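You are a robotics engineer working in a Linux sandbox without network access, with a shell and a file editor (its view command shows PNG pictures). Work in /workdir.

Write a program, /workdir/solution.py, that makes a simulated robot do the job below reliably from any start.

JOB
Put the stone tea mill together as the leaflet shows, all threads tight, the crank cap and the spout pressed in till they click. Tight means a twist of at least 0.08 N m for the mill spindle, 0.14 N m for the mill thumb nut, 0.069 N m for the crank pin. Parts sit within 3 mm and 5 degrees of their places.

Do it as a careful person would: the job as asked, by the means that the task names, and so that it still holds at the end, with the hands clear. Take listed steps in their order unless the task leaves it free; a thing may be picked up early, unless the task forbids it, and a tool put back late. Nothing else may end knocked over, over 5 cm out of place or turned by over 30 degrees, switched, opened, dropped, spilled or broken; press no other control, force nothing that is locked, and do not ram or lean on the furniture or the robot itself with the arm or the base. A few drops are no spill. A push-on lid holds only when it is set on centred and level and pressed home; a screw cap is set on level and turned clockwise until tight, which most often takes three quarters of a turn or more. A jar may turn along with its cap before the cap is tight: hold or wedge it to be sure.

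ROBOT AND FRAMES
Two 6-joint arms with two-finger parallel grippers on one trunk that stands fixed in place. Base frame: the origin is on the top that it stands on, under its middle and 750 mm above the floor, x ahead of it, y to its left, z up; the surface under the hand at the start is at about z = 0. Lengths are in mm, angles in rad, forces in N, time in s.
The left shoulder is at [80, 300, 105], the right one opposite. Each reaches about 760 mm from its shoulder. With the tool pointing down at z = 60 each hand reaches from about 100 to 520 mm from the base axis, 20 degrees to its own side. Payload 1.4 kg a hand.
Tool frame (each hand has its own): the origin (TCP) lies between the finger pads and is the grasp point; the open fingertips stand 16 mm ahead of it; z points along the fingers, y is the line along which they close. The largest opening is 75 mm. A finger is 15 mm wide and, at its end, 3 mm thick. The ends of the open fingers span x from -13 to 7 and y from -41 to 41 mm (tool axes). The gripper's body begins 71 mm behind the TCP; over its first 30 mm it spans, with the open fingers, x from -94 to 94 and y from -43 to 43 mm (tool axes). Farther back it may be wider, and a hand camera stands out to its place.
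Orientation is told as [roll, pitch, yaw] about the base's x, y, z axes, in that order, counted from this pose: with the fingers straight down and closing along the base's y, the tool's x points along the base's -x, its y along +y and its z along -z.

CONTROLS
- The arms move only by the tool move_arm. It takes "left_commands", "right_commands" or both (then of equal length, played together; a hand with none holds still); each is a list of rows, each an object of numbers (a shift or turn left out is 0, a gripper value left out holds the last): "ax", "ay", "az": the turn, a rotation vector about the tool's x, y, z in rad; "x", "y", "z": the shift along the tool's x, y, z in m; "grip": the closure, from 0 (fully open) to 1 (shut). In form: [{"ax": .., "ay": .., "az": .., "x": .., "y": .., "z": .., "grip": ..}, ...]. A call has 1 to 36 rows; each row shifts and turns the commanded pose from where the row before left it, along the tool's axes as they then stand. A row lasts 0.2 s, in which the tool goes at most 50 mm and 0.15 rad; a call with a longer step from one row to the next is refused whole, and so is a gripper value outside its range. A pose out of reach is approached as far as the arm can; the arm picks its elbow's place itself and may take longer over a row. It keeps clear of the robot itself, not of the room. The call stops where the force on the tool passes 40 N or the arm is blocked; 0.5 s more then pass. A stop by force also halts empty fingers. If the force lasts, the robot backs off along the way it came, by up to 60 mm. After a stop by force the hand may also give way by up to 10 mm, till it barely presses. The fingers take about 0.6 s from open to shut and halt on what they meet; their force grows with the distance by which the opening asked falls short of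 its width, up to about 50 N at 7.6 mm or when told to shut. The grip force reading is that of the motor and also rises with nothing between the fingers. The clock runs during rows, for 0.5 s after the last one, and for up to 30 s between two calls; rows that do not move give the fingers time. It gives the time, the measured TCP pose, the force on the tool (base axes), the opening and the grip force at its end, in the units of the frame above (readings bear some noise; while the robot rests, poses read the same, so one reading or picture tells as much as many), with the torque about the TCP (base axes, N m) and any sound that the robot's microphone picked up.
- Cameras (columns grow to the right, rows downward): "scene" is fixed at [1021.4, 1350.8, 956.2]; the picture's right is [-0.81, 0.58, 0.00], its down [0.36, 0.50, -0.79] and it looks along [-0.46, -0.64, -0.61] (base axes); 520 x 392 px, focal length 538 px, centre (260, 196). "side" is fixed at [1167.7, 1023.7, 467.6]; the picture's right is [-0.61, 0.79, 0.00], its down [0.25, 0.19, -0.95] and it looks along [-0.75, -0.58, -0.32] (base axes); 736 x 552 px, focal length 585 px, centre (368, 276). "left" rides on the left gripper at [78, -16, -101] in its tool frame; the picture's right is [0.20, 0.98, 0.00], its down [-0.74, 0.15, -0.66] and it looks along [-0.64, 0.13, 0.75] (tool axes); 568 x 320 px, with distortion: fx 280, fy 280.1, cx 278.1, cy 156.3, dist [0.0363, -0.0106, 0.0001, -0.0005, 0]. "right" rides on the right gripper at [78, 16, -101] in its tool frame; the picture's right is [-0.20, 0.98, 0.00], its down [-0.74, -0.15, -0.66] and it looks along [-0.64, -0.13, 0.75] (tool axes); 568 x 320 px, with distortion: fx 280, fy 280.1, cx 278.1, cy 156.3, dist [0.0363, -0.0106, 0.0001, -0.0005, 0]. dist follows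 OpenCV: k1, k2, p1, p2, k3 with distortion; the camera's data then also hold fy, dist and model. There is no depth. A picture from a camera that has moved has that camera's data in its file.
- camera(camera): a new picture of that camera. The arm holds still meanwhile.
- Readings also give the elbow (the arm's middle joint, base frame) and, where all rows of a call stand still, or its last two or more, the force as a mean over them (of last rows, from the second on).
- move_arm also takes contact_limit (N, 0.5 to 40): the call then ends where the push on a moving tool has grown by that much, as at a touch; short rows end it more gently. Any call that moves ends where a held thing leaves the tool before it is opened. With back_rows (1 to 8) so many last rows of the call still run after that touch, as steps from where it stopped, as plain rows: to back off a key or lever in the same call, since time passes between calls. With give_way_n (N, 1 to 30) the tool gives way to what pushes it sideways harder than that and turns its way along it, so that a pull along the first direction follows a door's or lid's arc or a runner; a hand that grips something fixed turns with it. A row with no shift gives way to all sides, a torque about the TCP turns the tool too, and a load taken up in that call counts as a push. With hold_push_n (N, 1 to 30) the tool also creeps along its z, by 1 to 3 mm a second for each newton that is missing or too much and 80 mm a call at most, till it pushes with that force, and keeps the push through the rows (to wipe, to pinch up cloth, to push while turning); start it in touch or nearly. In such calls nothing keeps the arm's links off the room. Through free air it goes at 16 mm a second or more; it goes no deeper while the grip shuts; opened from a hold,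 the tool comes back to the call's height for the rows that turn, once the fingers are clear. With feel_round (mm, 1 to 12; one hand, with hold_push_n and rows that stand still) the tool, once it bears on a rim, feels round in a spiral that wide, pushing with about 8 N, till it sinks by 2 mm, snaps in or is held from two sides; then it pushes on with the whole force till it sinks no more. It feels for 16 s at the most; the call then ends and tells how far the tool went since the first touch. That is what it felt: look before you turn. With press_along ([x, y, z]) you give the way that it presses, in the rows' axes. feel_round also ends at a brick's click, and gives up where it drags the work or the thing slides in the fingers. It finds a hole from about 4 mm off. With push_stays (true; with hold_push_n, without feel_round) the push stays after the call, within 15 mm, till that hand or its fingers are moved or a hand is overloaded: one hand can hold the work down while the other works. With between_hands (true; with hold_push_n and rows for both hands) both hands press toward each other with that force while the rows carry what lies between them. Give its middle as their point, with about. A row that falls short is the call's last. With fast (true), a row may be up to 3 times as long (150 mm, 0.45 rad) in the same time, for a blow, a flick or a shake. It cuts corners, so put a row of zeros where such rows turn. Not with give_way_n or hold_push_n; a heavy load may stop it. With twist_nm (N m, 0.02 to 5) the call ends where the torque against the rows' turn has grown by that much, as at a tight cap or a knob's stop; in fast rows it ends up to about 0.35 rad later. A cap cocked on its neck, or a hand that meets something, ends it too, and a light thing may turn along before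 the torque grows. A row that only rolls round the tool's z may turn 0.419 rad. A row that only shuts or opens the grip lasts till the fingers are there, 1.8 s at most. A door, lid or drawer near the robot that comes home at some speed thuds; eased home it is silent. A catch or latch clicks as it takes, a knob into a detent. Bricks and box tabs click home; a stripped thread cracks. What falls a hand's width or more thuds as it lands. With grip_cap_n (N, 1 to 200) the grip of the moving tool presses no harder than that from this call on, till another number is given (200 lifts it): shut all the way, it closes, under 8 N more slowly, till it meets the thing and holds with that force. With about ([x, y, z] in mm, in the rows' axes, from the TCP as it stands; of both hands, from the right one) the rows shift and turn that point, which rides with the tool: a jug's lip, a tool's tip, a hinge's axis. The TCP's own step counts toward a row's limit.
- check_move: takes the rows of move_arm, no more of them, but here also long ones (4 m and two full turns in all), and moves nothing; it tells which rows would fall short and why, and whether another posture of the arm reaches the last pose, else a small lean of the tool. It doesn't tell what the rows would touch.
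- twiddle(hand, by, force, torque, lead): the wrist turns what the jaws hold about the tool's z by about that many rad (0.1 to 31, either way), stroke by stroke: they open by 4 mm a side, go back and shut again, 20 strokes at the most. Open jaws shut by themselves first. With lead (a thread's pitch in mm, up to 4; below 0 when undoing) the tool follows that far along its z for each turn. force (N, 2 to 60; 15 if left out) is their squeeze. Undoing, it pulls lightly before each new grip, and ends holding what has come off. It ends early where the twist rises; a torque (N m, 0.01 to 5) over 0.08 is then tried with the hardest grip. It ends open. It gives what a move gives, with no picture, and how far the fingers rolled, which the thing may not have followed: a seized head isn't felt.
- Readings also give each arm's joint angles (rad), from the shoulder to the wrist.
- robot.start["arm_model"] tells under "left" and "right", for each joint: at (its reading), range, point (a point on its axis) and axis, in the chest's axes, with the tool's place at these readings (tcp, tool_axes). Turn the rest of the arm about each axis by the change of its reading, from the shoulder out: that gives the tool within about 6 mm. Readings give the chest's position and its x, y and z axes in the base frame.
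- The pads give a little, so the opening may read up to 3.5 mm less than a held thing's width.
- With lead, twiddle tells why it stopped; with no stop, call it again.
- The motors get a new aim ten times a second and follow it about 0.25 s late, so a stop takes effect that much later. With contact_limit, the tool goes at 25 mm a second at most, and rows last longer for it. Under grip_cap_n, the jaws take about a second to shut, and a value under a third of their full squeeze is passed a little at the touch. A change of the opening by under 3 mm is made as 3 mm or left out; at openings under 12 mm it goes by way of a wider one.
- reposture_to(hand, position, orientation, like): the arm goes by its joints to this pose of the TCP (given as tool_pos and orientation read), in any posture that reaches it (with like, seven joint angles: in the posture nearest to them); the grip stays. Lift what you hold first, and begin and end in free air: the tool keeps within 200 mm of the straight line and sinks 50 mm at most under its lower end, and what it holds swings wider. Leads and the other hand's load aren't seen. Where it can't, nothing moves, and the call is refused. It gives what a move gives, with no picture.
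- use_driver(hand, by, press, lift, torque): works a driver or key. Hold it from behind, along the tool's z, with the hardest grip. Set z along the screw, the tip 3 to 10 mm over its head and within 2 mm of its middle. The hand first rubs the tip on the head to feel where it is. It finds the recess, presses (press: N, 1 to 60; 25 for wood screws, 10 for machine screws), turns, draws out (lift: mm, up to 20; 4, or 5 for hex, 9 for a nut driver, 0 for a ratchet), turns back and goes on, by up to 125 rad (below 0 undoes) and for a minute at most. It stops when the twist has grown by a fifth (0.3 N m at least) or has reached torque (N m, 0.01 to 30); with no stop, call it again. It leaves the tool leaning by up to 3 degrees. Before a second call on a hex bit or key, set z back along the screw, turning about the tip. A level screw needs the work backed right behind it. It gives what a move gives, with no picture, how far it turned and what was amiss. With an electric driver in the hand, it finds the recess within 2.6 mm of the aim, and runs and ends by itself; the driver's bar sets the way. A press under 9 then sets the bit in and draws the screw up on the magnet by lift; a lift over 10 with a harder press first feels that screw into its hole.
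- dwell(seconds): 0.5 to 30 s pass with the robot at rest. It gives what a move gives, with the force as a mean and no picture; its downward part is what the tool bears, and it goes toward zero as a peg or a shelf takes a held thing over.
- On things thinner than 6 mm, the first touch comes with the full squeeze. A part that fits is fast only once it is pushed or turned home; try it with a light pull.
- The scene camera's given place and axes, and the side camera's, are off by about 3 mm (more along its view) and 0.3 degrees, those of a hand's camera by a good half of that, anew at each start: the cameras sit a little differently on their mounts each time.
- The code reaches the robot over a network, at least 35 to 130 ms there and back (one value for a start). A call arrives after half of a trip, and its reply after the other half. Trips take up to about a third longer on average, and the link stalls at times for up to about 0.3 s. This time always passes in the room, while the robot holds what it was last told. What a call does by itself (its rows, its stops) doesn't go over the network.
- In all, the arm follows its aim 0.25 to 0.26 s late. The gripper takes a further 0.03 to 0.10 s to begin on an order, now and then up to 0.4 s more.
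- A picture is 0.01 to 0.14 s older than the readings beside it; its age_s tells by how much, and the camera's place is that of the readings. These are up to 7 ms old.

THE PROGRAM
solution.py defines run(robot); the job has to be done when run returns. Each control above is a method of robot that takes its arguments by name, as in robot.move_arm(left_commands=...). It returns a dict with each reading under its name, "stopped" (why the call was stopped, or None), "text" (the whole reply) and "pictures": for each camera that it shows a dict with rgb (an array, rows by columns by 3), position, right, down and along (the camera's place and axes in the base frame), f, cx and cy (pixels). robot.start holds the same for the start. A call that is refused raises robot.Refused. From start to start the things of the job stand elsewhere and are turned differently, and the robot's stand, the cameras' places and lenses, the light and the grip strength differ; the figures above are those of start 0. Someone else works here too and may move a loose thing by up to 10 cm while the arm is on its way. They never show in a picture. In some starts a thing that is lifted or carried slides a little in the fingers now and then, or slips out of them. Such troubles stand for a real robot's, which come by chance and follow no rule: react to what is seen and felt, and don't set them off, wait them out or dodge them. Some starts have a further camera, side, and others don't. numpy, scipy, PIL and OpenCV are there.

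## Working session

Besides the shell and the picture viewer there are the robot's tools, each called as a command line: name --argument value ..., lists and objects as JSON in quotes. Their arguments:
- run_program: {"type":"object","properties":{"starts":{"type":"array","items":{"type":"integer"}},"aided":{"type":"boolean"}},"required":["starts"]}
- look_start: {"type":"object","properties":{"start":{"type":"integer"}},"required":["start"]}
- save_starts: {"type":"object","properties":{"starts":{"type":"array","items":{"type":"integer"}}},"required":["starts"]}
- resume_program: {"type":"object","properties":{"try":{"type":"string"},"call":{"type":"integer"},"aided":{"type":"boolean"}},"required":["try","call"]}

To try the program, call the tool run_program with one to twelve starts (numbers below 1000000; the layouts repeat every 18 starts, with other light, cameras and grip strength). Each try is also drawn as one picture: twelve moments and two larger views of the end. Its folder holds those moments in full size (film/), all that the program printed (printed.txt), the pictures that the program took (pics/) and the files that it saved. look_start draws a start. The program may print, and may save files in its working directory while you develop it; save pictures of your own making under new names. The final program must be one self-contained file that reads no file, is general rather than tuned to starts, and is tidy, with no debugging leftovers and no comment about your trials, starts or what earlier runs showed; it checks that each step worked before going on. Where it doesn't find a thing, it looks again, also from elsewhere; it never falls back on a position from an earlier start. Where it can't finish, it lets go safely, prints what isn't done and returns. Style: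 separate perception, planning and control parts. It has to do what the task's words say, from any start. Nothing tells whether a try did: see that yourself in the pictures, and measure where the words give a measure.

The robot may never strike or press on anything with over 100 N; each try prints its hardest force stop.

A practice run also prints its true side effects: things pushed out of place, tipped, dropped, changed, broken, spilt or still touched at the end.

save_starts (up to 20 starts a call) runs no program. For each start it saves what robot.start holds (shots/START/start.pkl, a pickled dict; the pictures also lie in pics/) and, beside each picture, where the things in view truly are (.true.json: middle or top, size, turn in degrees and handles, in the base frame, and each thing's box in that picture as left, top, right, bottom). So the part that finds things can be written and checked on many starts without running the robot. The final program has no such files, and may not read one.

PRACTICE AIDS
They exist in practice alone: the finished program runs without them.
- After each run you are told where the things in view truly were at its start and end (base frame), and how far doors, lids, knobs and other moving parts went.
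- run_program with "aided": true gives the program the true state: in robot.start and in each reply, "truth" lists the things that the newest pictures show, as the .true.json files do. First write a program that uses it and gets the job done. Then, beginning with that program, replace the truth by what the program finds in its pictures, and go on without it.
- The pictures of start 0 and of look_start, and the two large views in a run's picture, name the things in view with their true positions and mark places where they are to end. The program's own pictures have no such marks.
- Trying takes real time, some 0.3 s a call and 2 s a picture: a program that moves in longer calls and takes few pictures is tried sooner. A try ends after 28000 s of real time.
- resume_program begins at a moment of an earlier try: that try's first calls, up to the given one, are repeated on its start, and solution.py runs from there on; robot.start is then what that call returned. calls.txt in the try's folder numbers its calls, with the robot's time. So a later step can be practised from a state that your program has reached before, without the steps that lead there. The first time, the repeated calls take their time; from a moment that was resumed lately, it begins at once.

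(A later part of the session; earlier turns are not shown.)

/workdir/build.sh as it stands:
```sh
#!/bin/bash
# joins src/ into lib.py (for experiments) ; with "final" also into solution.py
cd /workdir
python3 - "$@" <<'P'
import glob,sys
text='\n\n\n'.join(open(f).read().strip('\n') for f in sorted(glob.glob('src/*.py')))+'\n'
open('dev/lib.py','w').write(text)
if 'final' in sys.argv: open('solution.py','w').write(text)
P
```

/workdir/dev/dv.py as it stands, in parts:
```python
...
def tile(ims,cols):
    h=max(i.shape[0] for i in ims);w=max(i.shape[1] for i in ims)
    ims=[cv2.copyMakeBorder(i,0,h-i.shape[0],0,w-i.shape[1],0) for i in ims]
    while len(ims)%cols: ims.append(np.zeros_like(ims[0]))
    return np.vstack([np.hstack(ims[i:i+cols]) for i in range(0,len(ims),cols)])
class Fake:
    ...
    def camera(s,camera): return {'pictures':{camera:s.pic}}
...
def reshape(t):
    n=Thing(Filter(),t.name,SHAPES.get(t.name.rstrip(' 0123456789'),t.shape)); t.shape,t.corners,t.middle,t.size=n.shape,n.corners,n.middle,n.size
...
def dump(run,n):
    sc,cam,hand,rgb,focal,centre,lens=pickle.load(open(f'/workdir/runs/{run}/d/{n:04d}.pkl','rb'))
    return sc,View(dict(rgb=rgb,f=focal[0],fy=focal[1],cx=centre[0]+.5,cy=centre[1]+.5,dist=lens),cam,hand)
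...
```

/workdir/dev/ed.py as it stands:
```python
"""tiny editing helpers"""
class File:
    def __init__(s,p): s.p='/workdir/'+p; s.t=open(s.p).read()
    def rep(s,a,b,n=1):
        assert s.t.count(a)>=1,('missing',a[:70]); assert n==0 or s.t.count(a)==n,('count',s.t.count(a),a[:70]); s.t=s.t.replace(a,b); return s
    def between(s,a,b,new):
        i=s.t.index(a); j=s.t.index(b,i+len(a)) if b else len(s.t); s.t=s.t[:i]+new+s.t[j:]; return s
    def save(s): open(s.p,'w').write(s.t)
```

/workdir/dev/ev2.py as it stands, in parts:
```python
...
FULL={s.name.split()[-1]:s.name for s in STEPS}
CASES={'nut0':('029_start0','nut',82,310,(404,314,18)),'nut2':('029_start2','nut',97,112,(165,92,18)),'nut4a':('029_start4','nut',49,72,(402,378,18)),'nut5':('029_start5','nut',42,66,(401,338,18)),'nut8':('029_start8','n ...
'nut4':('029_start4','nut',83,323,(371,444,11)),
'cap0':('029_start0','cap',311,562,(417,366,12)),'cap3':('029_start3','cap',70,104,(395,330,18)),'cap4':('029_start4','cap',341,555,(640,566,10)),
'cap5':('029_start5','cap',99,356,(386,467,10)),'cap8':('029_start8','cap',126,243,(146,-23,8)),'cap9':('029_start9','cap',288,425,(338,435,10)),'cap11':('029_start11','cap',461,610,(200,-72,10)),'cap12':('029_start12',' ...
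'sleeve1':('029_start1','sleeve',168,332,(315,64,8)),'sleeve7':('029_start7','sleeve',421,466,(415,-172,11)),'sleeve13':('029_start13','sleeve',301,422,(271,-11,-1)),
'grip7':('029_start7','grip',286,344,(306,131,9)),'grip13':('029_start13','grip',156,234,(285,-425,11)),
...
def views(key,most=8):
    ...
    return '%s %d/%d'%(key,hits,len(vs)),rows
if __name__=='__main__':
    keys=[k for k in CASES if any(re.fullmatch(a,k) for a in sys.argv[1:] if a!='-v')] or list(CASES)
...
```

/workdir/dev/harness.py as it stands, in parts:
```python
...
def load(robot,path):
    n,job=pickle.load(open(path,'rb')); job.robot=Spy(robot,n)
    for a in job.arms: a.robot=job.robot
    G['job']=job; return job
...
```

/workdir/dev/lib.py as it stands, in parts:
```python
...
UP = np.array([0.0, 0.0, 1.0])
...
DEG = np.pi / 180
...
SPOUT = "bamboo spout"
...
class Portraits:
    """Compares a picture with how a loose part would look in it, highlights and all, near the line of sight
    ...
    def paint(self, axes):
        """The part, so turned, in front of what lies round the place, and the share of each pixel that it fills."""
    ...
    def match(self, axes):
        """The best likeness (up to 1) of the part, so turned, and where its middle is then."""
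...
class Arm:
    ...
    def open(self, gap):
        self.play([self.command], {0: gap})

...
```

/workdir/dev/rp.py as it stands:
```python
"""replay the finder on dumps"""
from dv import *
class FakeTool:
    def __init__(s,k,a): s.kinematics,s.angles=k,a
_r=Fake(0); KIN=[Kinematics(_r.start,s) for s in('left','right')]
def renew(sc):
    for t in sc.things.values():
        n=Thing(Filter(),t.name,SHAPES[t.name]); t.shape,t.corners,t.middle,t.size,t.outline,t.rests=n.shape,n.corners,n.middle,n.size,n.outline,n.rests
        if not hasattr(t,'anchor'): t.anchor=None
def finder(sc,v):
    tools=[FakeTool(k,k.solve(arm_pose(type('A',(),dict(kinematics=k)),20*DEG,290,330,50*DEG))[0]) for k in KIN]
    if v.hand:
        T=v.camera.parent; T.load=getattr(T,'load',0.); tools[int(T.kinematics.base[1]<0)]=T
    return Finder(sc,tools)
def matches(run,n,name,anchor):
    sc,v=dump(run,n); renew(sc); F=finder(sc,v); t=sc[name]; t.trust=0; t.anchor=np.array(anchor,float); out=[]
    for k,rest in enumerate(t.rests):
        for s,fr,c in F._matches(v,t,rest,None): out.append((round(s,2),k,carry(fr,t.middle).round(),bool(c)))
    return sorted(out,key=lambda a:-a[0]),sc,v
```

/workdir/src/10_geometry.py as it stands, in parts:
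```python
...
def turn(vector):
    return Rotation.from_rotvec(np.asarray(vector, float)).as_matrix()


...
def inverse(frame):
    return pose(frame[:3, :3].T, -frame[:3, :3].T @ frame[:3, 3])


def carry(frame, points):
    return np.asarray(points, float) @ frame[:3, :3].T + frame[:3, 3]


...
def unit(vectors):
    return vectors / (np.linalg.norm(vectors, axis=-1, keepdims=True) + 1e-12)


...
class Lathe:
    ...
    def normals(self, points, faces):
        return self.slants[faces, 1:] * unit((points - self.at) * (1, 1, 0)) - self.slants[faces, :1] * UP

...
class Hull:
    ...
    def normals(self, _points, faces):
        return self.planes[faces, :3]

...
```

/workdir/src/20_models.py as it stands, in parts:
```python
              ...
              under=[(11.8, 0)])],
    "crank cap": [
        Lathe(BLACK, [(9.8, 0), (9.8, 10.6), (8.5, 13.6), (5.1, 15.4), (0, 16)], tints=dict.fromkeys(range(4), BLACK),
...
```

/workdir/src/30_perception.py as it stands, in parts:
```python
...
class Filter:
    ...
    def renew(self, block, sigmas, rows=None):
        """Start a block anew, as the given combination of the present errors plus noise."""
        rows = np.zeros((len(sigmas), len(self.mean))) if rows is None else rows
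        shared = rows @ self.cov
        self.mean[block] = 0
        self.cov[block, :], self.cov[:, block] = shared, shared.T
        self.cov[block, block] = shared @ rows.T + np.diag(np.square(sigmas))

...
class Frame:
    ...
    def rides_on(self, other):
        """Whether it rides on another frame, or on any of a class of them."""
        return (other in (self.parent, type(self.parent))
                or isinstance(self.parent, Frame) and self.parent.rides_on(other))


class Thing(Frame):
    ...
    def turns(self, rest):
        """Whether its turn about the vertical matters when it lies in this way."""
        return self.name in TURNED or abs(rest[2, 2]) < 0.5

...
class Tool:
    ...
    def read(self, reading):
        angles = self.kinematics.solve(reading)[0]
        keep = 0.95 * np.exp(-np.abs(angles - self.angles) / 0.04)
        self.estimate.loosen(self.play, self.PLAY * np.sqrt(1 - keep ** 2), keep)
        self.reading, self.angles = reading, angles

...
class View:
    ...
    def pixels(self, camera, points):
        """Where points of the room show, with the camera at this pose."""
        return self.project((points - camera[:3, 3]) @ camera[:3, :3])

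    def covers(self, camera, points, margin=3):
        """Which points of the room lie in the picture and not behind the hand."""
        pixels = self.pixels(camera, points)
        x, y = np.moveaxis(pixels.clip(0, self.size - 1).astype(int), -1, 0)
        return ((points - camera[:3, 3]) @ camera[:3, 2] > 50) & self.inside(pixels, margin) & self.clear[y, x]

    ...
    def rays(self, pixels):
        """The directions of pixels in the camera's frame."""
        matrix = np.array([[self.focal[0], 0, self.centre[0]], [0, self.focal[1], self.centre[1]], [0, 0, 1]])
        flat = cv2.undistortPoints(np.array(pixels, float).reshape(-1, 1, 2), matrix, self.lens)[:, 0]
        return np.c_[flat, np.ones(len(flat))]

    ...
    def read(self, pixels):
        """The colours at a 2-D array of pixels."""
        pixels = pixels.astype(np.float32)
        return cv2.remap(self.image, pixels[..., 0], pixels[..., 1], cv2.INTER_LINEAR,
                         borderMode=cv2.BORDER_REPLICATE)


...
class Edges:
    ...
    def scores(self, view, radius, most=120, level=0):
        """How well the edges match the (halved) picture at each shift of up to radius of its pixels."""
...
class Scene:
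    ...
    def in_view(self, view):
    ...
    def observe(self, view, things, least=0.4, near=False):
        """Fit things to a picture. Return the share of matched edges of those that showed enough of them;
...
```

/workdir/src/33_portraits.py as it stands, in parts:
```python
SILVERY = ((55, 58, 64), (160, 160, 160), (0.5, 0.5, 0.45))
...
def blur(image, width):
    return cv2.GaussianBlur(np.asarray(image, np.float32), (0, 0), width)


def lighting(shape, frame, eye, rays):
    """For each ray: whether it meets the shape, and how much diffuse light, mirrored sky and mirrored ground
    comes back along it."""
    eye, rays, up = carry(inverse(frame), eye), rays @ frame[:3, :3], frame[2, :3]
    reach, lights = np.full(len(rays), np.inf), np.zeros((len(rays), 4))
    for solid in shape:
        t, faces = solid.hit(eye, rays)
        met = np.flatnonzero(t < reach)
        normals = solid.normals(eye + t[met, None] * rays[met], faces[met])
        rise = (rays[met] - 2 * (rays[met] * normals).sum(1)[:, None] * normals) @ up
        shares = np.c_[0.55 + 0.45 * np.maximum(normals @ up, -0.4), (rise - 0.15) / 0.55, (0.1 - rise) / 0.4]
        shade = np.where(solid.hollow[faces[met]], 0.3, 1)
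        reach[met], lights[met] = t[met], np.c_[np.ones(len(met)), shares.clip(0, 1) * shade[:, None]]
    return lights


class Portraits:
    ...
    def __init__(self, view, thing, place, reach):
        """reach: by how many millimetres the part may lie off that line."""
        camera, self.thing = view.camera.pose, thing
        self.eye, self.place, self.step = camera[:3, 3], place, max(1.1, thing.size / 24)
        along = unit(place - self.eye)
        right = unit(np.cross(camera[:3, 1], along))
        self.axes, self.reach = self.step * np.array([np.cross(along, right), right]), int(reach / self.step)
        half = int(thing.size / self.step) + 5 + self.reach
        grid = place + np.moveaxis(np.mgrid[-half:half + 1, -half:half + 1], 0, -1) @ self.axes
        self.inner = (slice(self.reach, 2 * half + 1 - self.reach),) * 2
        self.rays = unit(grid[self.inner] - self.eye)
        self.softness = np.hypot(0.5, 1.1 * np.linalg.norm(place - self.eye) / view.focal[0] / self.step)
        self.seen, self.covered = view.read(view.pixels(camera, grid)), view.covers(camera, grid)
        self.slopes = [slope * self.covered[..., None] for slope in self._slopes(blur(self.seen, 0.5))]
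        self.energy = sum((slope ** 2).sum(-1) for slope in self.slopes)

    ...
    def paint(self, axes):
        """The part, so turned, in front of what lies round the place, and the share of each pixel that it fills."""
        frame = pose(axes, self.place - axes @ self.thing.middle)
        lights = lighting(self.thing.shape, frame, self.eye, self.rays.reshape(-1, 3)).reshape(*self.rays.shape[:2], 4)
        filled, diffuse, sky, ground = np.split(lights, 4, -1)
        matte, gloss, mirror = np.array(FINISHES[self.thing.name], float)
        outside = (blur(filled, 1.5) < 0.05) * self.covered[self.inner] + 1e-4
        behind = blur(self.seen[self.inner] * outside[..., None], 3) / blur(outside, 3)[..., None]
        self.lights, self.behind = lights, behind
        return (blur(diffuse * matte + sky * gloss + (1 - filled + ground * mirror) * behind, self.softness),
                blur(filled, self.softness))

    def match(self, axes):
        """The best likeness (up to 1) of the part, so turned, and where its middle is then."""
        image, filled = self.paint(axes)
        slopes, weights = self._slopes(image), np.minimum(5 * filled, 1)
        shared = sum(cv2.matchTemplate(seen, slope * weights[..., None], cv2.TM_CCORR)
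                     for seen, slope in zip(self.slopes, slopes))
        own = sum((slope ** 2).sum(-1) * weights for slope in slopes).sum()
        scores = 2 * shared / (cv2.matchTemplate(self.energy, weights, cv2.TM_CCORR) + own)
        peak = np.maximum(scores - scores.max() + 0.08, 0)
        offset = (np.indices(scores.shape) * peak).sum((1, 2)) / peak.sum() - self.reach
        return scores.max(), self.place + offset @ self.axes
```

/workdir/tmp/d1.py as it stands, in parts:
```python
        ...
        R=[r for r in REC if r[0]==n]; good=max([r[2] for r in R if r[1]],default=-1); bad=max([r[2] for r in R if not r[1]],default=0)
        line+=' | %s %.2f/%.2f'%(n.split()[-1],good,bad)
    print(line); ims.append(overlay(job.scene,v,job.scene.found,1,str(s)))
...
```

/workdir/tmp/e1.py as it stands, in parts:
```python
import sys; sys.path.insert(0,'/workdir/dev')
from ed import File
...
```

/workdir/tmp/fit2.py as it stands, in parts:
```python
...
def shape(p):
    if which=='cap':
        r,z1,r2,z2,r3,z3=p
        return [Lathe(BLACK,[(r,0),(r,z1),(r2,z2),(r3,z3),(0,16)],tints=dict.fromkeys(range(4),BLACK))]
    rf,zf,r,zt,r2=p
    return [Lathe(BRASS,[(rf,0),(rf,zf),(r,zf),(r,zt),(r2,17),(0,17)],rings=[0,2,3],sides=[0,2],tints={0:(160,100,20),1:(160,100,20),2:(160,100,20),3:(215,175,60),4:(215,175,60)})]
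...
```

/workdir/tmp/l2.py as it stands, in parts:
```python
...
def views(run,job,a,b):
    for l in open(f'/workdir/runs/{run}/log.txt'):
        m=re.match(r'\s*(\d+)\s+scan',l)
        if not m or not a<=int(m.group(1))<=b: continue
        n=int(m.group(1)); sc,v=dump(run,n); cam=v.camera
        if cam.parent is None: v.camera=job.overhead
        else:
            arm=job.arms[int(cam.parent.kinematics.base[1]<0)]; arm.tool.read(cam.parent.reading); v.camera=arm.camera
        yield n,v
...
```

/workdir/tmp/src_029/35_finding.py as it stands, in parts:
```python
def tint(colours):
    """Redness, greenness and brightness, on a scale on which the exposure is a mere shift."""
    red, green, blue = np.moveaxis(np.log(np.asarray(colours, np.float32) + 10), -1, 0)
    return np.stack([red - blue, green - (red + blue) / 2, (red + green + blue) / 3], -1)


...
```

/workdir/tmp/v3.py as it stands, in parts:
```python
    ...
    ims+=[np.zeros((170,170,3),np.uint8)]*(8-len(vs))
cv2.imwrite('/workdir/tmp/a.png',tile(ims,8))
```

```bash
cd /workdir; python3 - <<'E'
import sys; sys.path.insert(0,'/workdir/dev')
from ed import File
f=File('src/35_finding.py')
f.between('def tint(colours):','def likeness','')
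f.save()
E
./build.sh
cat > tmp/p1.py <<'E'
import sys; sys.path.insert(0,'/workdir/dev')
from ev2 import *
CACHE='/workdir/tmp/views.pkl'
def allviews():
    if os.path.exists(CACHE): return pickle.load(open(CACHE,'rb'))
    V={k:views(k) for k in CASES}; pickle.dump(V,open(CACHE,'wb')); return V
def climb(v,t,q,axes,verbose=False):
    top=0
    for step in (16,8,4):
        P=Portraits(v,t,q,3); top,q2=P.match(axes); better=True; n=0
        while better and n<3:
            better=False; n+=1
            for d in np.vstack([np.eye(3),-np.eye(3)]):
                if d[2] and t.name!=SPOUT: continue
                a=axes@turn(d*step*DEG); s,p=P.match(a)
                if s>top+0.003: top,q2,axes,better=s,p,a,True
        q=q2
    return top,q,axes
def best(v,t,q):
    P=Portraits(v,t,q,10); c=[]
    for r in t.rests:
        for yaw in (np.arange(0,360,20) if t.turns(r) else [0]):
            a=turn(UP*yaw*DEG)@r[:3,:3]; c.append((*P.match(a),a))
    c.sort(key=lambda x:-x[0])
    return c[0][0],max((climb(v,t,p,a) for s,p,a in c[:2]),key=lambda x:x[0])
def job(key):
    out=[]
    for d,n,q in allviews()[key]:
        sc,v=dump(CASES[key][0],n); renew(sc); t=sc[FULL[CASES[key][1]]]
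        t0=time.time(); s0,(s,p,a)=best(v,t,q); dt=time.time()-t0
        P=Portraits(v,t,p,0); im,f=P.paint(a)
        out.append((key,n,d,s0,s,p,a,P.seen,im,P.lights,P.behind,P.softness,dt,np.linalg.norm(p-q)))
    return out
if __name__=='__main__':
    allviews(); keys=[k for k in CASES if any(re.fullmatch(a,k) for a in sys.argv[1:])] or list(CASES); ims=[]
    with Pool(2) as Q: R=Q.map(job,keys,1)
    pickle.dump(R,open('/workdir/tmp/p1.pkl','wb'))
    for out in R:
        for key,n,d,s0,s,p,a,seen,im,*_ in out:
            pair=np.hstack([cv2.resize(x,(88,88),interpolation=cv2.INTER_CUBIC) for x in (seen,im)]); m=np.percentile(pair,85)
            pair=(255*np.tanh(pair.clip(0)/m*1.1)).astype(np.uint8)[:,:,::-1].copy()
            cv2.putText(pair,f'{key} d{d:.0f} {s:.2f} t{np.degrees(np.arccos(a[2,2])):.0f}',(2,10),0,.38,(0,255,255),1); ims.append(pair)
        ims+=[np.zeros((88,176,3),np.uint8)]*(8-len(out))
        if out: print(out[0][0],' '.join('%.2f/%.2f'%(o[3],o[4]) for o in out),'dt %.2f'%np.mean([o[12] for o in out]))
    cv2.imwrite('/workdir/tmp/a.png',tile(ims,8))
E
time OMP_NUM_THREADS=1 python3 tmp/p1.py 'cap.*' 'nut.*'
```

```text
nut0 0.50/0.71 0.56/0.77 0.47/0.70 0.59/0.77 0.80/0.87 0.81/0.88 0.84/0.88 0.82/0.89 dt 0.24
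nut2 0.19/0.37 0.74/0.75 0.16/0.31 0.76/0.82 dt 0.19
nut4a 0.67/0.67 0.77/0.84 0.71/0.73 0.68/0.80 0.68/0.78 dt 0.19
nut5 0.55/0.73 0.58/0.63 0.41/0.62 0.79/0.84 0.41/0.48 dt 0.18
nut8 0.64/0.68 0.43/0.46 0.72/0.75 0.55/0.64 dt 0.25
nut4 0.56/0.57 0.47/0.50 0.61/0.72 0.75/0.76 0.77/0.78 0.78/0.78 0.74/0.82 0.55/0.57 dt 0.19
cap0 0.80/0.83 0.63/0.69 0.72/0.72 0.77/0.72 0.83/0.74 0.78/0.76 0.79/0.71 0.85/0.67 dt 0.22
cap3 0.72/0.76 0.73/0.74 0.89/0.90 0.84/0.87 0.93/0.93 0.85/0.89 0.80/0.85 dt 0.17
cap5 0.74/0.61 0.61/0.60 0.68/0.68 0.72/0.69 0.68/0.72 0.76/0.74 0.70/0.68 0.77/0.83 dt 0.24
cap8 0.79/0.81 0.84/0.88 0.85/0.85 0.81/0.84 0.70/0.71 0.87/0.89 0.73/0.78 0.85/0.92 dt 0.15
cap9 0.78/0.76 0.71/0.76 0.72/0.72 0.79/0.78 0.72/0.72 0.71/0.78 0.80/0.87 0.67/0.73 dt 0.17
cap11 0.85/0.88 0.87/0.90 0.78/0.85 0.81/0.83 0.87/0.88 0.87/0.88 0.84/0.86 dt 0.22
cap12 0.75/0.73 0.87/0.87 0.82/0.84 0.78/0.90 0.85/0.86 0.73/0.83 0.85/0.85 0.84/0.85 dt 0.16
real	0m18.097s
user	0m25.990s
sys	0m0.614s
```

View /workdir/tmp/a.png

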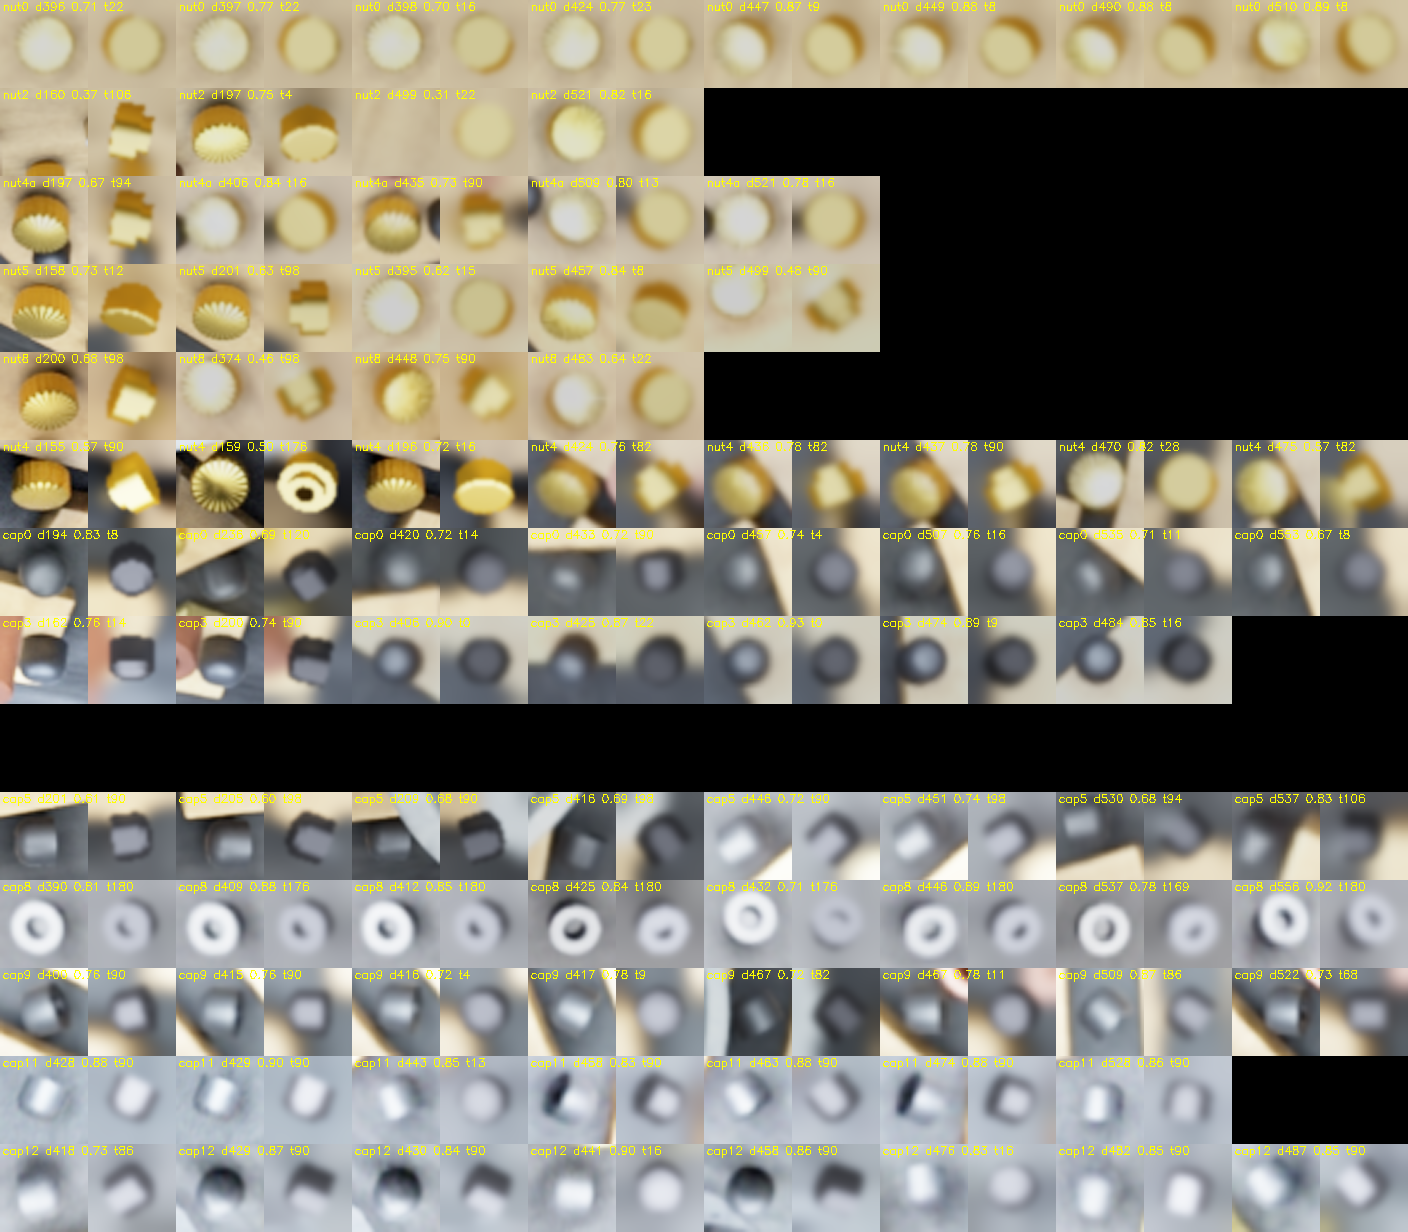

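```bash
cd /workdir; cat > tmp/p2.py <<'E'
"""brightness against mirrored ray's rise, on things standing on their pegs and lying ones"""
import sys; sys.path.insert(0,'/workdir/dev'); sys.path.insert(0,'/workdir/tmp')
from ev2 import *
def sample(v,t,frame):
    C=v.camera.pose; eye=C[:3,3]; c=v.pixels(C,carry(frame,t.middle)); r=int(t.size*v.focal[0]/np.linalg.norm(carry(frame,t.middle)-eye)*1.5)
    px=(np.moveaxis(np.mgrid[-r:r+1,-r:r+1],0,-1)+c); rays=unit(v.rays(px.reshape(-1,2))@C[:3,:3].T)
    e,ry,up=carry(inverse(frame),eye),rays@frame[:3,:3],frame[2,:3]; s=t.shape[0]; d,f=s.hit(e,ry); m=np.isfinite(d)
    n=np.zeros((len(d),3)); P=e+np.where(m,d,0)[:,None]*ry; n[m]=s.normals(P[m],f[m]); rise=(ry-2*(ry*n).sum(1)[:,None]*n)@up
    ok=cv2.erode(m.reshape(2*r+1,-1).astype(np.uint8),np.ones((5,5))).ravel()>0
    ok&=v.covers(C,eye+rays*np.where(m,d,100)[:,None])
    return np.c_[v.read(px).reshape(-1,3),n@up,rise,f,np.hypot(*P[:,:2].T),P[:,2]][ok]
if __name__=='__main__':
    D={n:[] for n in FINISHES}; G=[]
    for run in sorted(glob.glob('/workdir/runs/026_*')):
        run=os.path.basename(run); L=open(f'/workdir/runs/{run}/log.txt').read()
        for n,part,sh in re.findall(r'(\d+) +need (\w+)=(\S+) guesses 0',L):
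            if part in FULL and FULL[part] in D and float(sh)>.7 and os.path.exists(f'/workdir/runs/{run}/d/{int(n):04d}.pkl'):
                if sum(x[0]==run for x in D[FULL[part]])>=3: continue
                sc,v=dump(run,int(n)); renew(sc); t=sc[FULL[part]]
                if isinstance(t.parent,Tool) or t.name==SPOUT: continue
                sc.observe(v,[x for x in sc.in_view(v) if not x.rides_on(Tool)],.5); sc.observe(v,[t],0)
                D[t.name].append((run,int(n),sample(v,t,t.pose),np.median(v.rgb.reshape(-1,3),0),v.rgb.mean()))
    pickle.dump(D,open('/workdir/tmp/p2.pkl','wb'))
    for n,L in D.items():
        if not L: continue
        A=np.vstack([x[2] for x in L]); print(n,len(L))
        for f in np.unique(A[:,5]):
            B=A[A[:,5]==f]; print('  face',int(f),' '.join('%.1f:%s'%(lo+.1,np.median(B[(B[:,4]>=lo)&(B[:,4]<lo+.2),:3],0).astype(int).tolist()) for lo in np.arange(-1,1,.2) if ((B[:,4]>=lo)&(B[:,4]<lo+.2)).sum()>40).replace(', ',','))
    print('means',np.round([x[4] for x in D['crank cap']]))
E
time OMP_NUM_THREADS=1 python3 tmp/p2.py
```

```text
Traceback (most recent call last):
  File "/workdir/tmp/p2.py", line 15, in <module>
    run=os.path.basename(run); L=open(f'/workdir/runs/{run}/log.txt').read()
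                                 ~~~~^^^^^^^^^^^^^^^^^^^^^^^^^^^^^^^^
FileNotFoundError: [Errno 2] No such file or directory: '/workdir/runs/026_start84/log.txt'

real	0m0.583s
user	0m0.499s
sys	0m0.076s
```

```bash
cd /workdir; ls runs | tr '\n' ' '; ls runs/026_start84 | head; du -sh runs; df -h /workdir | tail -1
```

```text
002_start1 003_start1 004_start1 005_start1 005_start5 006_start1 007_start0 008_start0 009_start0 010_start0 011_start0 011_start1 011_start7 012_start0 012_start12 012_start13 012_start7 013_start18 013_start19 013_start21 013_start22 013_start23 013_start24 013_start25 013_start26 013_start27 013_start30 013_start31 013_start32 014_start36 014_start37 014_start38 014_start39 014_start40 014_start41 014_start42 014_start43 014_start44 014_start45 014_start46 014_start47 015_start48 015_start49 015_start50 015_start51 015_start52 015_start53 015_start54 015_start55 015_start56 015_start57 015_start58 015_start59 016_start0 016_start1 016_start12 016_start7 017_start0 017_start1 017_start12 017_start16 017_start2 017_start4 017_start5 017_start7 018_start60 018_start61 018_start62 018_start63 018_start64 018_start65 018_start66 018_start67 018_start68 018_start69 018_start70 018_start71 019_start72 019_start73 019_start74 019_start75 019_start76 019_start77 019_start78 019_start79 019_start80 019_start81 019_start82 019_start83 020_start78 021_start78 022_start78 023_start78 024_start78 025_start78 026_start84 026_start85 026_start86 026_start87 026_start88 026_start89 026_start90 026_start91 026_start92 026_start93 026_start94 026_start95 028_start84 028_start88 028_start90 029_start0 029_start1 029_start11 029_start12 029_start13 029_start2 029_start3 029_start4 029_start5 029_start7 029_start8 029_start9 d
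v
11G	runs
/dev/vda        252G   13G   70G  15% /
```

```bash
cd /workdir; ls runs/026_start85 runs/019_start73 runs/018_start61 | head -40; ls runs/019_start73/d | wc -l; ls runs/026_start85/d | wc -l; ls runs/026*/log.txt; ls tmp | head -80 | tr '\n' ' '
```

```text
runs/018_start61:
d
v

runs/019_start73:
d
v

runs/026_start85:
d
v
0
0
004_start1.png 005_start1.png 005_start5.png 012_start0.png 012_start12.png a.png b.png c1.py c2.py c3.py c4.py cap.txt coloursS.pkl crops.jpg d1.py d2.py d3.py d4.py d5.py e1.py e2.py e3.py e4.py ed1.py ed10.py ed11.py ed2.py ed3.py ed4.py ed5.py f1.py fit2.py g1.py gap18.png gap19.png gap21.png gap22.png gap23.png gap24.png gap25.png gap26.png gap27.png gap30.png gap31.png gap32.png gaps.png k1.py l1.py l2.py l3.py l3_fall.pkl l3_first.pkl l3_first.txt l4.py leaf.png m1.py m2.py m3.py mill1.pkl mill2.pkl mon.txt o0.txt o1.txt o13.txt o17.txt o2.txt o4.txt o6.txt oth1.pkl p1.pkl p1.py p2.py p3.py p4.py p5.py p6.py p7.py p8.py peg1.pkl q1.py ls: cannot access 'runs/026*/log.txt': No such file or directory
```

```bash
cd /workdir; du -sh runs/* | sort -h | tail -22 | tr '\n' ' '; ls runs/028_start84 runs/029_start0 | head -30 | tr '\n' ' '; mkdir -p keep; for d in runs/029_*; do b=$(basename $d); mkdir -p keep/$b; cp -al $d/d keep/$b/ ; cp $d/log.txt keep/$b/; done; du -sh keep; sed -i "s#'/workdir/runs/026_\*'#'/workdir/runs/02[89]_*'#" tmp/p2.py; time OMP_NUM_THREADS=1 python3 tmp/p2.py
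```

```text
178M	runs/015_start59 183M	runs/015_start50 186M	runs/029_start5 191M	runs/029_start13 194M	runs/029_start11 201M	runs/029_start8 203M	runs/029_start0 204M	runs/015_start54 208M	runs/014_start43 211M	runs/029_start4 215M	runs/029_start3 221M	runs/015_start53 227M	runs/014_start41 236M	runs/017_start4 248M	runs/012_start12 297M	runs/012_start0 298M	runs/013_start32 299M	runs/013_start19 304M	runs/013_start26 304M	runs/014_start42 308M	runs/013_start25 526M	runs/013_start18 runs/028_start84: calls.txt d film film.png log.txt pics printed.txt s0.state s1.state s2.state s3.state solution.py v  runs/029_start0: calls.txt d film film.png log.txt pics printed.txt solution.py v 1.5G	keep
mill spindle 17
  face 0 -0.9:[137,113,77] -0.7:[119,103,73] -0.5:[113,98,73]
  face 1 0.5:[97,102,109] 0.7:[127,136,143]
  face 2 -0.7:[130,143,157] -0.5:[78,86,94] -0.3:[68,74,82]
  face 3 0.3:[99,107,116] 0.5:[124,136,151] 0.7:[114,127,138]
crank pin 20
  face 0 -0.7:[122,100,69] -0.3:[80,68,53]
  face 1 0.3:[100,97,91] 0.7:[149,156,160]
  face 2 -0.7:[133,111,80] -0.5:[124,99,72] -0.3:[74,67,58] -0.1:[87,78,66] 0.1:[89,86,79]
  face 3 0.5:[152,155,156] 0.7:[194,192,189]
  face 4 -0.7:[121,101,82] -0.5:[113,98,79] 0.1:[88,88,86]
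  face 5 0.5:[134,141,149]
brass sleeve 26
  face 0 -0.9:[139,85,19] -0.7:[129,83,18] -0.5:[133,86,18] -0.1:[69,55,31] 0.1:[73,59,30] 0.3:[107,88,47]
  face 1 -0.5:[75,54,16] 0.5:[125,107,56] 0.7:[161,137,72]
  face 2 -0.7:[41,19,1] -0.5:[44,30,10] -0.1:[43,26,4] 0.1:[47,30,6] 0.3:[49,33,9] 0.5:[51,35,11]
mill thumb nut 27
  face 0 
  face 2 -0.7:[133,85,20] -0.5:[119,79,20]
  face 3 0.5:[124,105,55] 0.7:[144,119,60] 0.9:[174,149,77]
  face 4 0.5:[118,101,52] 0.7:[159,137,66]
crank grip 24
  face 0 -0.9:[55,31,19] -0.7:[73,43,29] -0.5:[71,41,27] -0.3:[67,39,26] -0.1:[96,55,41] 0.1:[105,62,47] 0.3:[112,68,56] 0.5:[114,69,53] 0.7:[119,77,64] 0.9:[129,93,82]
  face 1 -0.9:[99,63,49] 0.3:[110,78,71] 0.5:[108,73,64] 0.7:[142,100,89]
  face 2 -0.7:[45,23,18] -0.5:[34,17,12] -0.3:[40,26,23] -0.1:[14,5,3] 0.1:[12,4,3] 0.3:[8,4,3] 0.5:[11,4,4]
  face 3 -0.5:[38,21,14] -0.3:[41,22,14]
crank cap 24
  face 0 -0.7:[30,26,21] -0.5:[33,28,23]
  face 1 -0.3:[39,36,33] -0.1:[36,34,32] 0.1:[34,34,33] 0.3:[37,35,35]
  face 2 0.3:[46,48,52] 0.5:[48,50,56] 0.7:[53,55,61] 0.9:[61,64,70]
  face 3 0.3:[49,49,51] 0.5:[57,62,69] 0.7:[62,65,72] 0.9:[71,74,80]
copper hopper 9
  face 0 -0.9:[40,17,4] -0.7:[49,24,8] -0.5:[67,31,8] -0.3:[75,37,12] -0.1:[77,39,15] 0.1:[77,41,19] 0.3:[71,40,20] 0.5:[64,38,20] 0.7:[59,37,21] 0.9:[141,93,60]
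  face 1 -0.9:[53,26,8] -0.7:[58,28,10] -0.5:[72,34,9] -0.3:[82,40,14] -0.1:[79,41,16] 0.1:[74,40,19] 0.3:[68,39,20] 0.5:[62,38,21] 0.7:[136,89,57]
  face 2 -0.9:[32,14,4] -0.7:[70,34,10] -0.5:[85,43,16] -0.3:[86,42,14] -0.1:[93,48,19] 0.1:[93,49,23] 0.3:[80,44,21] 0.5:[68,40,21] 0.7:[70,43,25] 0.9:[180,121,77]
  face 3 -0.3:[107,59,28] -0.1:[138,85,48] 0.5:[142,97,65] 0.7:[186,132,91]
  face 4 -0.7:[43,17,5] -0.5:[40,13,3] -0.3:[42,12,3] -0.1:[75,39,17] 0.1:[72,38,17] 0.3:[69,37,18] 0.5:[64,34,17]
means [ 81.  72.  68.  84.  77.  88.  77.  78.  89.  98.  97.  94.  77.  84. 104. 102.  68.  77.  80.  66.  55.  74.  72.  78.]
real	0m43.169s
user	0m42.387s
sys	0m0.526s
```

```bash
cd /workdir; python3 - <<'E'
import sys; sys.path.insert(0,'/workdir/dev')
from ed import File
f=File('src/33_portraits.py')
f.between('SILVERY','def tint','''SILVERY = ((0, 0, 0), (140, 142, 148), (0.65, 0.63, 0.62), 0)
FINISHES = {
    "mill spindle": SILVERY, "crank pin": SILVERY,
    "brass sleeve": ((0, 0, 0), (140, 140, 105), (0.65, 0.47, 0.16), 0),
    "mill thumb nut": ((0, 0, 0), (140, 135, 95), (0.65, 0.47, 0.16), 0.4),
    "crank grip": ((145, 87, 65), (10, 15, 25), (0, 0, 0), 0),
    "crank cap": ((20, 20, 21), (42, 44, 50), (0.13, 0.13, 0.13), 0.4),
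    "copper hopper": ((0, 0, 0), (140, 115, 85), (0.6, 0.3, 0.13), 0),
    SPOUT: ((175, 168, 110), (10, 15, 20), (0, 0, 0), 0)}


''')
f.rep('def lighting(shape, frame, eye, rays):','def lighting(shape, frame, eye, rays, dome):')
f.rep('''        normals = solid.normals(eye + t[met, None] * rays[met], faces[met])
''','''        points = eye + t[met, None] * rays[met]
        normals = solid.normals(points, faces[met])
        normals = unit(normals + dome * (normals[:, 2:] > 0.9) * (points - solid.middle) / solid.size)
''')
f.rep('''np.c_[0.55 + 0.45 * np.maximum(normals @ up, -0.4), (rise - 0.15) / 0.55, (0.1 - rise) / 0.4]''','''np.c_[0.5 + 0.5 * normals @ up, np.maximum(rise, 0) ** 2, (0.1 - rise) / 0.5]''')
f.rep('''        shade = np.where(solid.hollow[faces[met]], 0.3, 1)
        reach[met], lights[met] = t[met], np.c_[np.ones(len(met)), shares.clip(0, 1) * shade[:, None]]''','''        shade = np.where(solid.hollow[faces[met]], 0.3, 1)[:, None]
        reach[met], lights[met] = t[met], np.c_[np.ones(len(met)), shade, shares.clip(0, 1)]''')
f.rep('np.zeros((len(rays), 4))','np.zeros((len(rays), 5))')
f.between('        lights = lighting(self','    def match','''        *colours, dome = FINISHES[self.thing.name]
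        lights = lighting(self.thing.shape, frame, self.eye, self.rays.reshape(-1, 3), dome)
        filled, shade, diffuse, sky, ground = np.split(lights.reshape(*self.rays.shape[:2], 5), 5, -1)
        matte, gloss, mirror = np.array(colours, float)
        seen, outside = self.seen[self.inner], (blur(filled, 1.5) < 0.05) * self.covered[self.inner] + 1e-4
        behind = blur(seen * outside[..., None], 3) / blur(outside, 3)[..., None]
        lit, mirrored = shade * (diffuse * matte + sky * gloss + (1 - ground) * 130 * mirror), shade * ground * mirror * behind
        gain = np.clip((filled * seen - mirrored).sum() / (lit.sum() + 1), 0.8, 1.6)
        self.lights, self.behind, self.gain = lights, behind, gain
        return blur(gain * lit + mirrored + (1 - filled) * behind, self.softness), blur(filled, self.softness)

''')
f.rep('np.hypot(0.5, 1.1 *','np.hypot(0.5, 0.9 *')
f.rep('''        peak = np.maximum(scores - scores.max() + 0.08, 0)
''','''        cells = np.indices(scores.shape)
        near = np.abs(cells.T - np.unravel_index(scores.argmax(), scores.shape)).max(-1).T < 2
        peak = np.maximum(scores - scores.max() + 0.08, 0) * near
''')
f.rep('(np.indices(scores.shape) * peak)','(cells * peak)')
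f.save()
f=File('tmp/p1.py')
f.rep("' '.join('%.2f/%.2f'%(o[3],o[4]) for o in out)","' '.join('%.2f(%.0f,%.0f)'%(o[4],np.degrees(np.arccos(o[6][2,2])),np.degrees(np.arctan2(o[6][1,2],o[6][0,2]))) for o in out)")
f.rep("P.lights,P.behind,P.softness","P.gain,P.behind,P.softness")
f.rep("'dt %.2f'%np.mean([o[12] for o in out])","'gain',np.array([o[9] for o in out]).round(1)")
f.save()
E
./build.sh; time OMP_NUM_THREADS=1 python3 tmp/p1.py 'cap.*' 'nut.*'
```

```text
nut0 0.65(9,-63) 0.68(16,-90) 0.65(6,45) 0.73(9,-63) 0.85(4,0) 0.85(4,-90) 0.88(0,0) 0.89(0,0) gain [1.6 1.6 1.6 1.6 1.6 1.6 1.6 1.6]
nut2 0.44(110,-108) 0.74(0,0) 0.22(74,72) 0.87(13,161) gain [1.6 1.6 1.6 1.5]
nut4a 0.73(9,-27) 0.83(0,0) 0.85(9,-63) 0.86(4,-90) 0.78(0,0) gain [1.6 1.5 1.6 1.6 1.6]
nut5 0.73(8,1) 0.80(8,0) 0.56(8,0) 0.88(6,-45) 0.54(4,-90) gain [1.6 1.6 1.6 1.6 1.6]
nut8 0.68(4,0) 0.45(102,-116) 0.91(8,90) 0.66(0,0) gain [1.4 1.6 1.6 1.6]
nut4 0.57(90,-72) 0.63(90,60) 0.67(9,-27) 0.80(16,104) 0.83(8,90) 0.83(20,90) 0.81(14,124) 0.57(98,148) gain [1.2 1.2 0.8 1.5 1.2 1.6 1.3 1.6]
cap0 0.86(12,90) 0.71(90,-40) 0.76(94,180) 0.78(98,88) 0.81(94,180) 0.75(90,180) 0.77(16,180) 0.80(18,117) gain [1.3 1.5 1.6 1.6 1.6 1.4 1.5 1.5]
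cap3 0.75(11,45) 0.82(90,88) 0.95(8,180) 0.93(29,-125) 0.96(0,0) 0.95(4,90) 0.94(4,-90) gain [1.3 1.6 1.6 1.6 1.6 1.6 1.6]
cap5 0.70(90,92) 0.66(82,-116) 0.80(90,100) 0.69(94,140) 0.81(98,-96) 0.83(98,-96) 0.66(90,-148) 0.82(105,-99) gain [1.2 1.5 1.6 1.3 1.6 1.6 1.3 1.6]
cap8 0.84(172,0) 0.90(169,-45) 0.87(176,-90) 0.87(180,0) 0.83(174,-135) 0.89(176,-90) 0.80(180,0) 0.93(180,0) gain [1.6 1.5 1.6 1.1 1.6 1.4 1.2 1.6]
cap9 0.81(90,48) 0.82(90,44) 0.80(90,48) 0.76(74,44) 0.79(86,60) 0.84(90,48) 0.89(86,52) 0.76(74,40) gain [1.3 1.4 1.5 1.4 1.6 1.6 1.5 1.3]
cap11 0.89(90,-108) 0.91(90,-108) 0.87(90,80) 0.88(90,-104) 0.91(98,72) 0.90(90,-108) 0.88(90,-112) gain [1.3 1.3 1.6 1.6 1.6 1.6 1.6]
cap12 0.83(90,76) 0.87(90,156) 0.87(58,64) 0.91(74,-100) 0.92(90,68) 0.81(90,80) 0.84(74,60) 0.90(90,68) gain [1.6 1.2 1.2 1.6 1.5 1.6 1.5 1.6]
real	0m11.086s
user	0m19.962s
sys	0m0.168s
```

View /workdir/tmp/a.png

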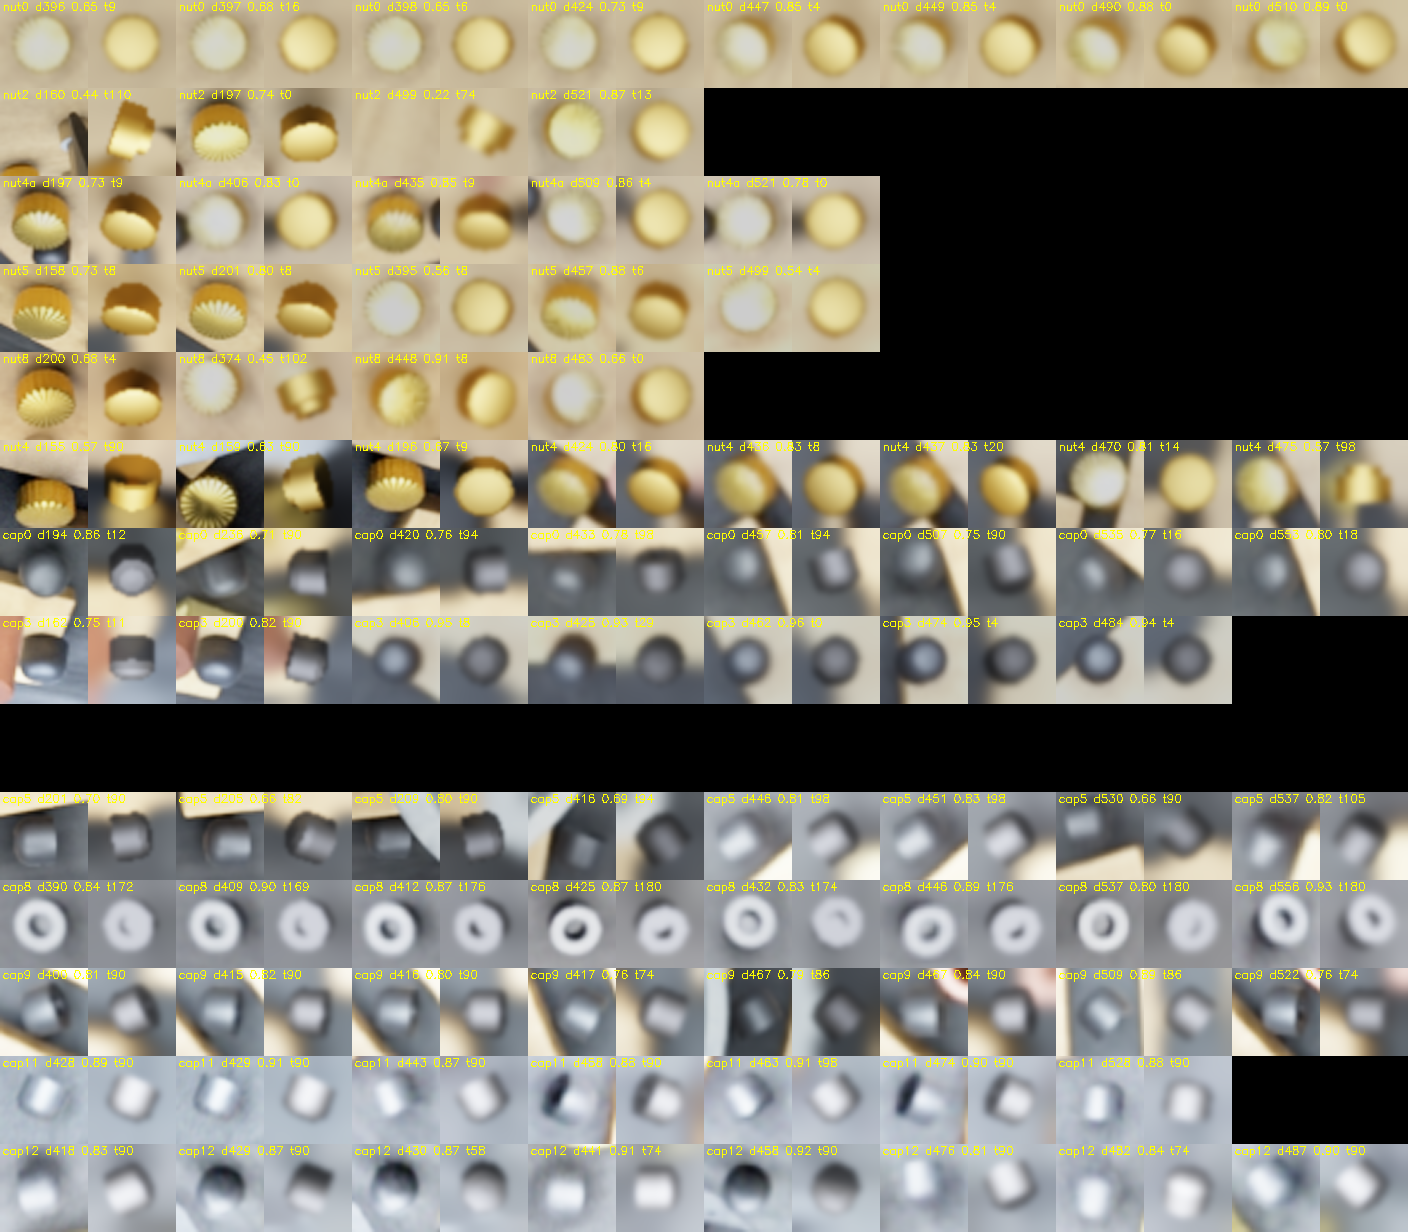

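```bash
cd /workdir; python3 - <<'E'
import sys; sys.path.insert(0,'/workdir/dev')
from ed import File
f=File('src/33_portraits.py')
f.rep('''blur(gain * lit + mirrored + (1 - filled) * behind, self.softness)''','''blur(255 * np.tanh((gain * lit + mirrored) / 255) + (1 - filled) * behind, self.softness)''')
f.rep('''np.clip((filled * seen - mirrored).sum() / (lit.sum() + 1), 0.8, 1.6)''','''np.clip((filled * 255 * np.arctanh(seen / 260) - mirrored).sum() / (lit.sum() + 1), 0.7, 1.6)''')
f.between('SILVERY','def tint','''SILVERY = ((0, 0, 0), (260, 265, 280), (0.7, 0.68, 0.67), 0)
FINISHES = {
    "mill spindle": SILVERY, "crank pin": SILVERY,
    "brass sleeve": ((0, 0, 0), (280, 260, 180), (0.8, 0.55, 0.18), 0),
    "mill thumb nut": ((0, 0, 0), (280, 260, 180), (0.8, 0.55, 0.18), 0.4),
    "crank grip": ((190, 105, 78), (15, 20, 30), (0, 0, 0), 0),
    "crank cap": ((24, 24, 25), (66, 72, 82), (0.15, 0.15, 0.15), 0.4),
    "copper hopper": ((0, 0, 0), (240, 150, 100), (0.65, 0.3, 0.13), 0),
    SPOUT: ((250, 235, 130), (20, 25, 30), (0, 0, 0), 0)}


''')
f.save()
E
./build.sh; time OMP_NUM_THREADS=1 python3 tmp/p1.py 'sleeve.*' 'grip.*' 'pin.*' 'spout.*'
```

```text
sleeve1 0.36(86,68) 0.66(52,-180) 0.42(98,16) 0.44(94,16) 0.52(98,0) 0.61(90,0) 0.53(59,142) 0.61(90,8) gain [0.8 1.5 0.7 0.7 0.8 0.7 1.5 0.7]
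sleeve7 0.84(90,12) 0.86(102,-172) 0.86(82,12) 0.88(98,8) 0.85(74,4) gain [1.5 1.3 1.2 1.4 1.2]
sleeve13 0.91(86,-88) 0.43(114,0) 0.93(82,96) 0.55(58,-5) 0.55(66,-4) 0.90(102,88) gain [1.2 1.6 1.3 0.9 0.9 1.3]
grip7 0.75(98,12) 0.75(98,12) 0.85(114,0) 0.90(106,0) 0.89(106,0) 0.91(106,0) 0.94(110,0) 0.93(106,0) gain [0.7 0.7 0.9 0.9 0.8 1.  1.1 1. ]
grip13 0.72(42,6) 0.62(90,160) 0.90(58,-2) 0.80(94,164) 0.78(94,164) 0.87(86,0) 0.83(90,160) 0.88(58,0) gain [0.7 0.7 0.8 0.7 0.7 0.9 0.8 1.1]
pin1 0.92(94,-120) 0.93(94,-120) 0.91(90,-120) 0.96(94,-120) 0.96(94,-120) gain [1.3 1.1 1.4 1.1 1.1]
pin5 0.71(114,-156) 0.74(94,-168) 0.62(98,0) 0.90(86,-164) 0.78(86,-167) 0.83(86,-167) 0.78(106,-160) gain [1.6 1.2 1.6 1.6 1.5 1.6 1.6]
pin12 0.75(82,-84) 0.69(94,100) 0.62(94,100) 0.79(90,-80) 0.80(86,-80) 0.74(86,-80) 0.73(102,-72) 0.92(66,-80) gain [1.6 1.2 1.2 1.2 1.4 1.2 1.5 1.6]
pin7 0.67(0,0) 0.76(0,0) 0.79(0,0) 0.62(8,-90) 0.63(9,-27) gain [1.4 1.4 1.  0.9 0.9]
spout1 0.33(82,50) 0.52(87,178) 0.60(78,178) 0.66(114,-169) 0.60(90,-10) 0.58(90,-10) 0.68(162,35) 0.75(92,178) gain [0.7 1.1 0.7 1.1 1.  1.  0.7 1.1]
spout3 0.80(180,-130) 0.69(90,-142) 0.91(106,-134) 0.96(92,-134) 0.95(106,-134) 0.76(98,-134) 0.81(171,167) 0.84(162,169) gain [0.9 0.8 1.6 1.5 1.6 1.3 1.6 1.6]
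real	0m17.584s
user	0m32.135s
sys	0m0.190s
```

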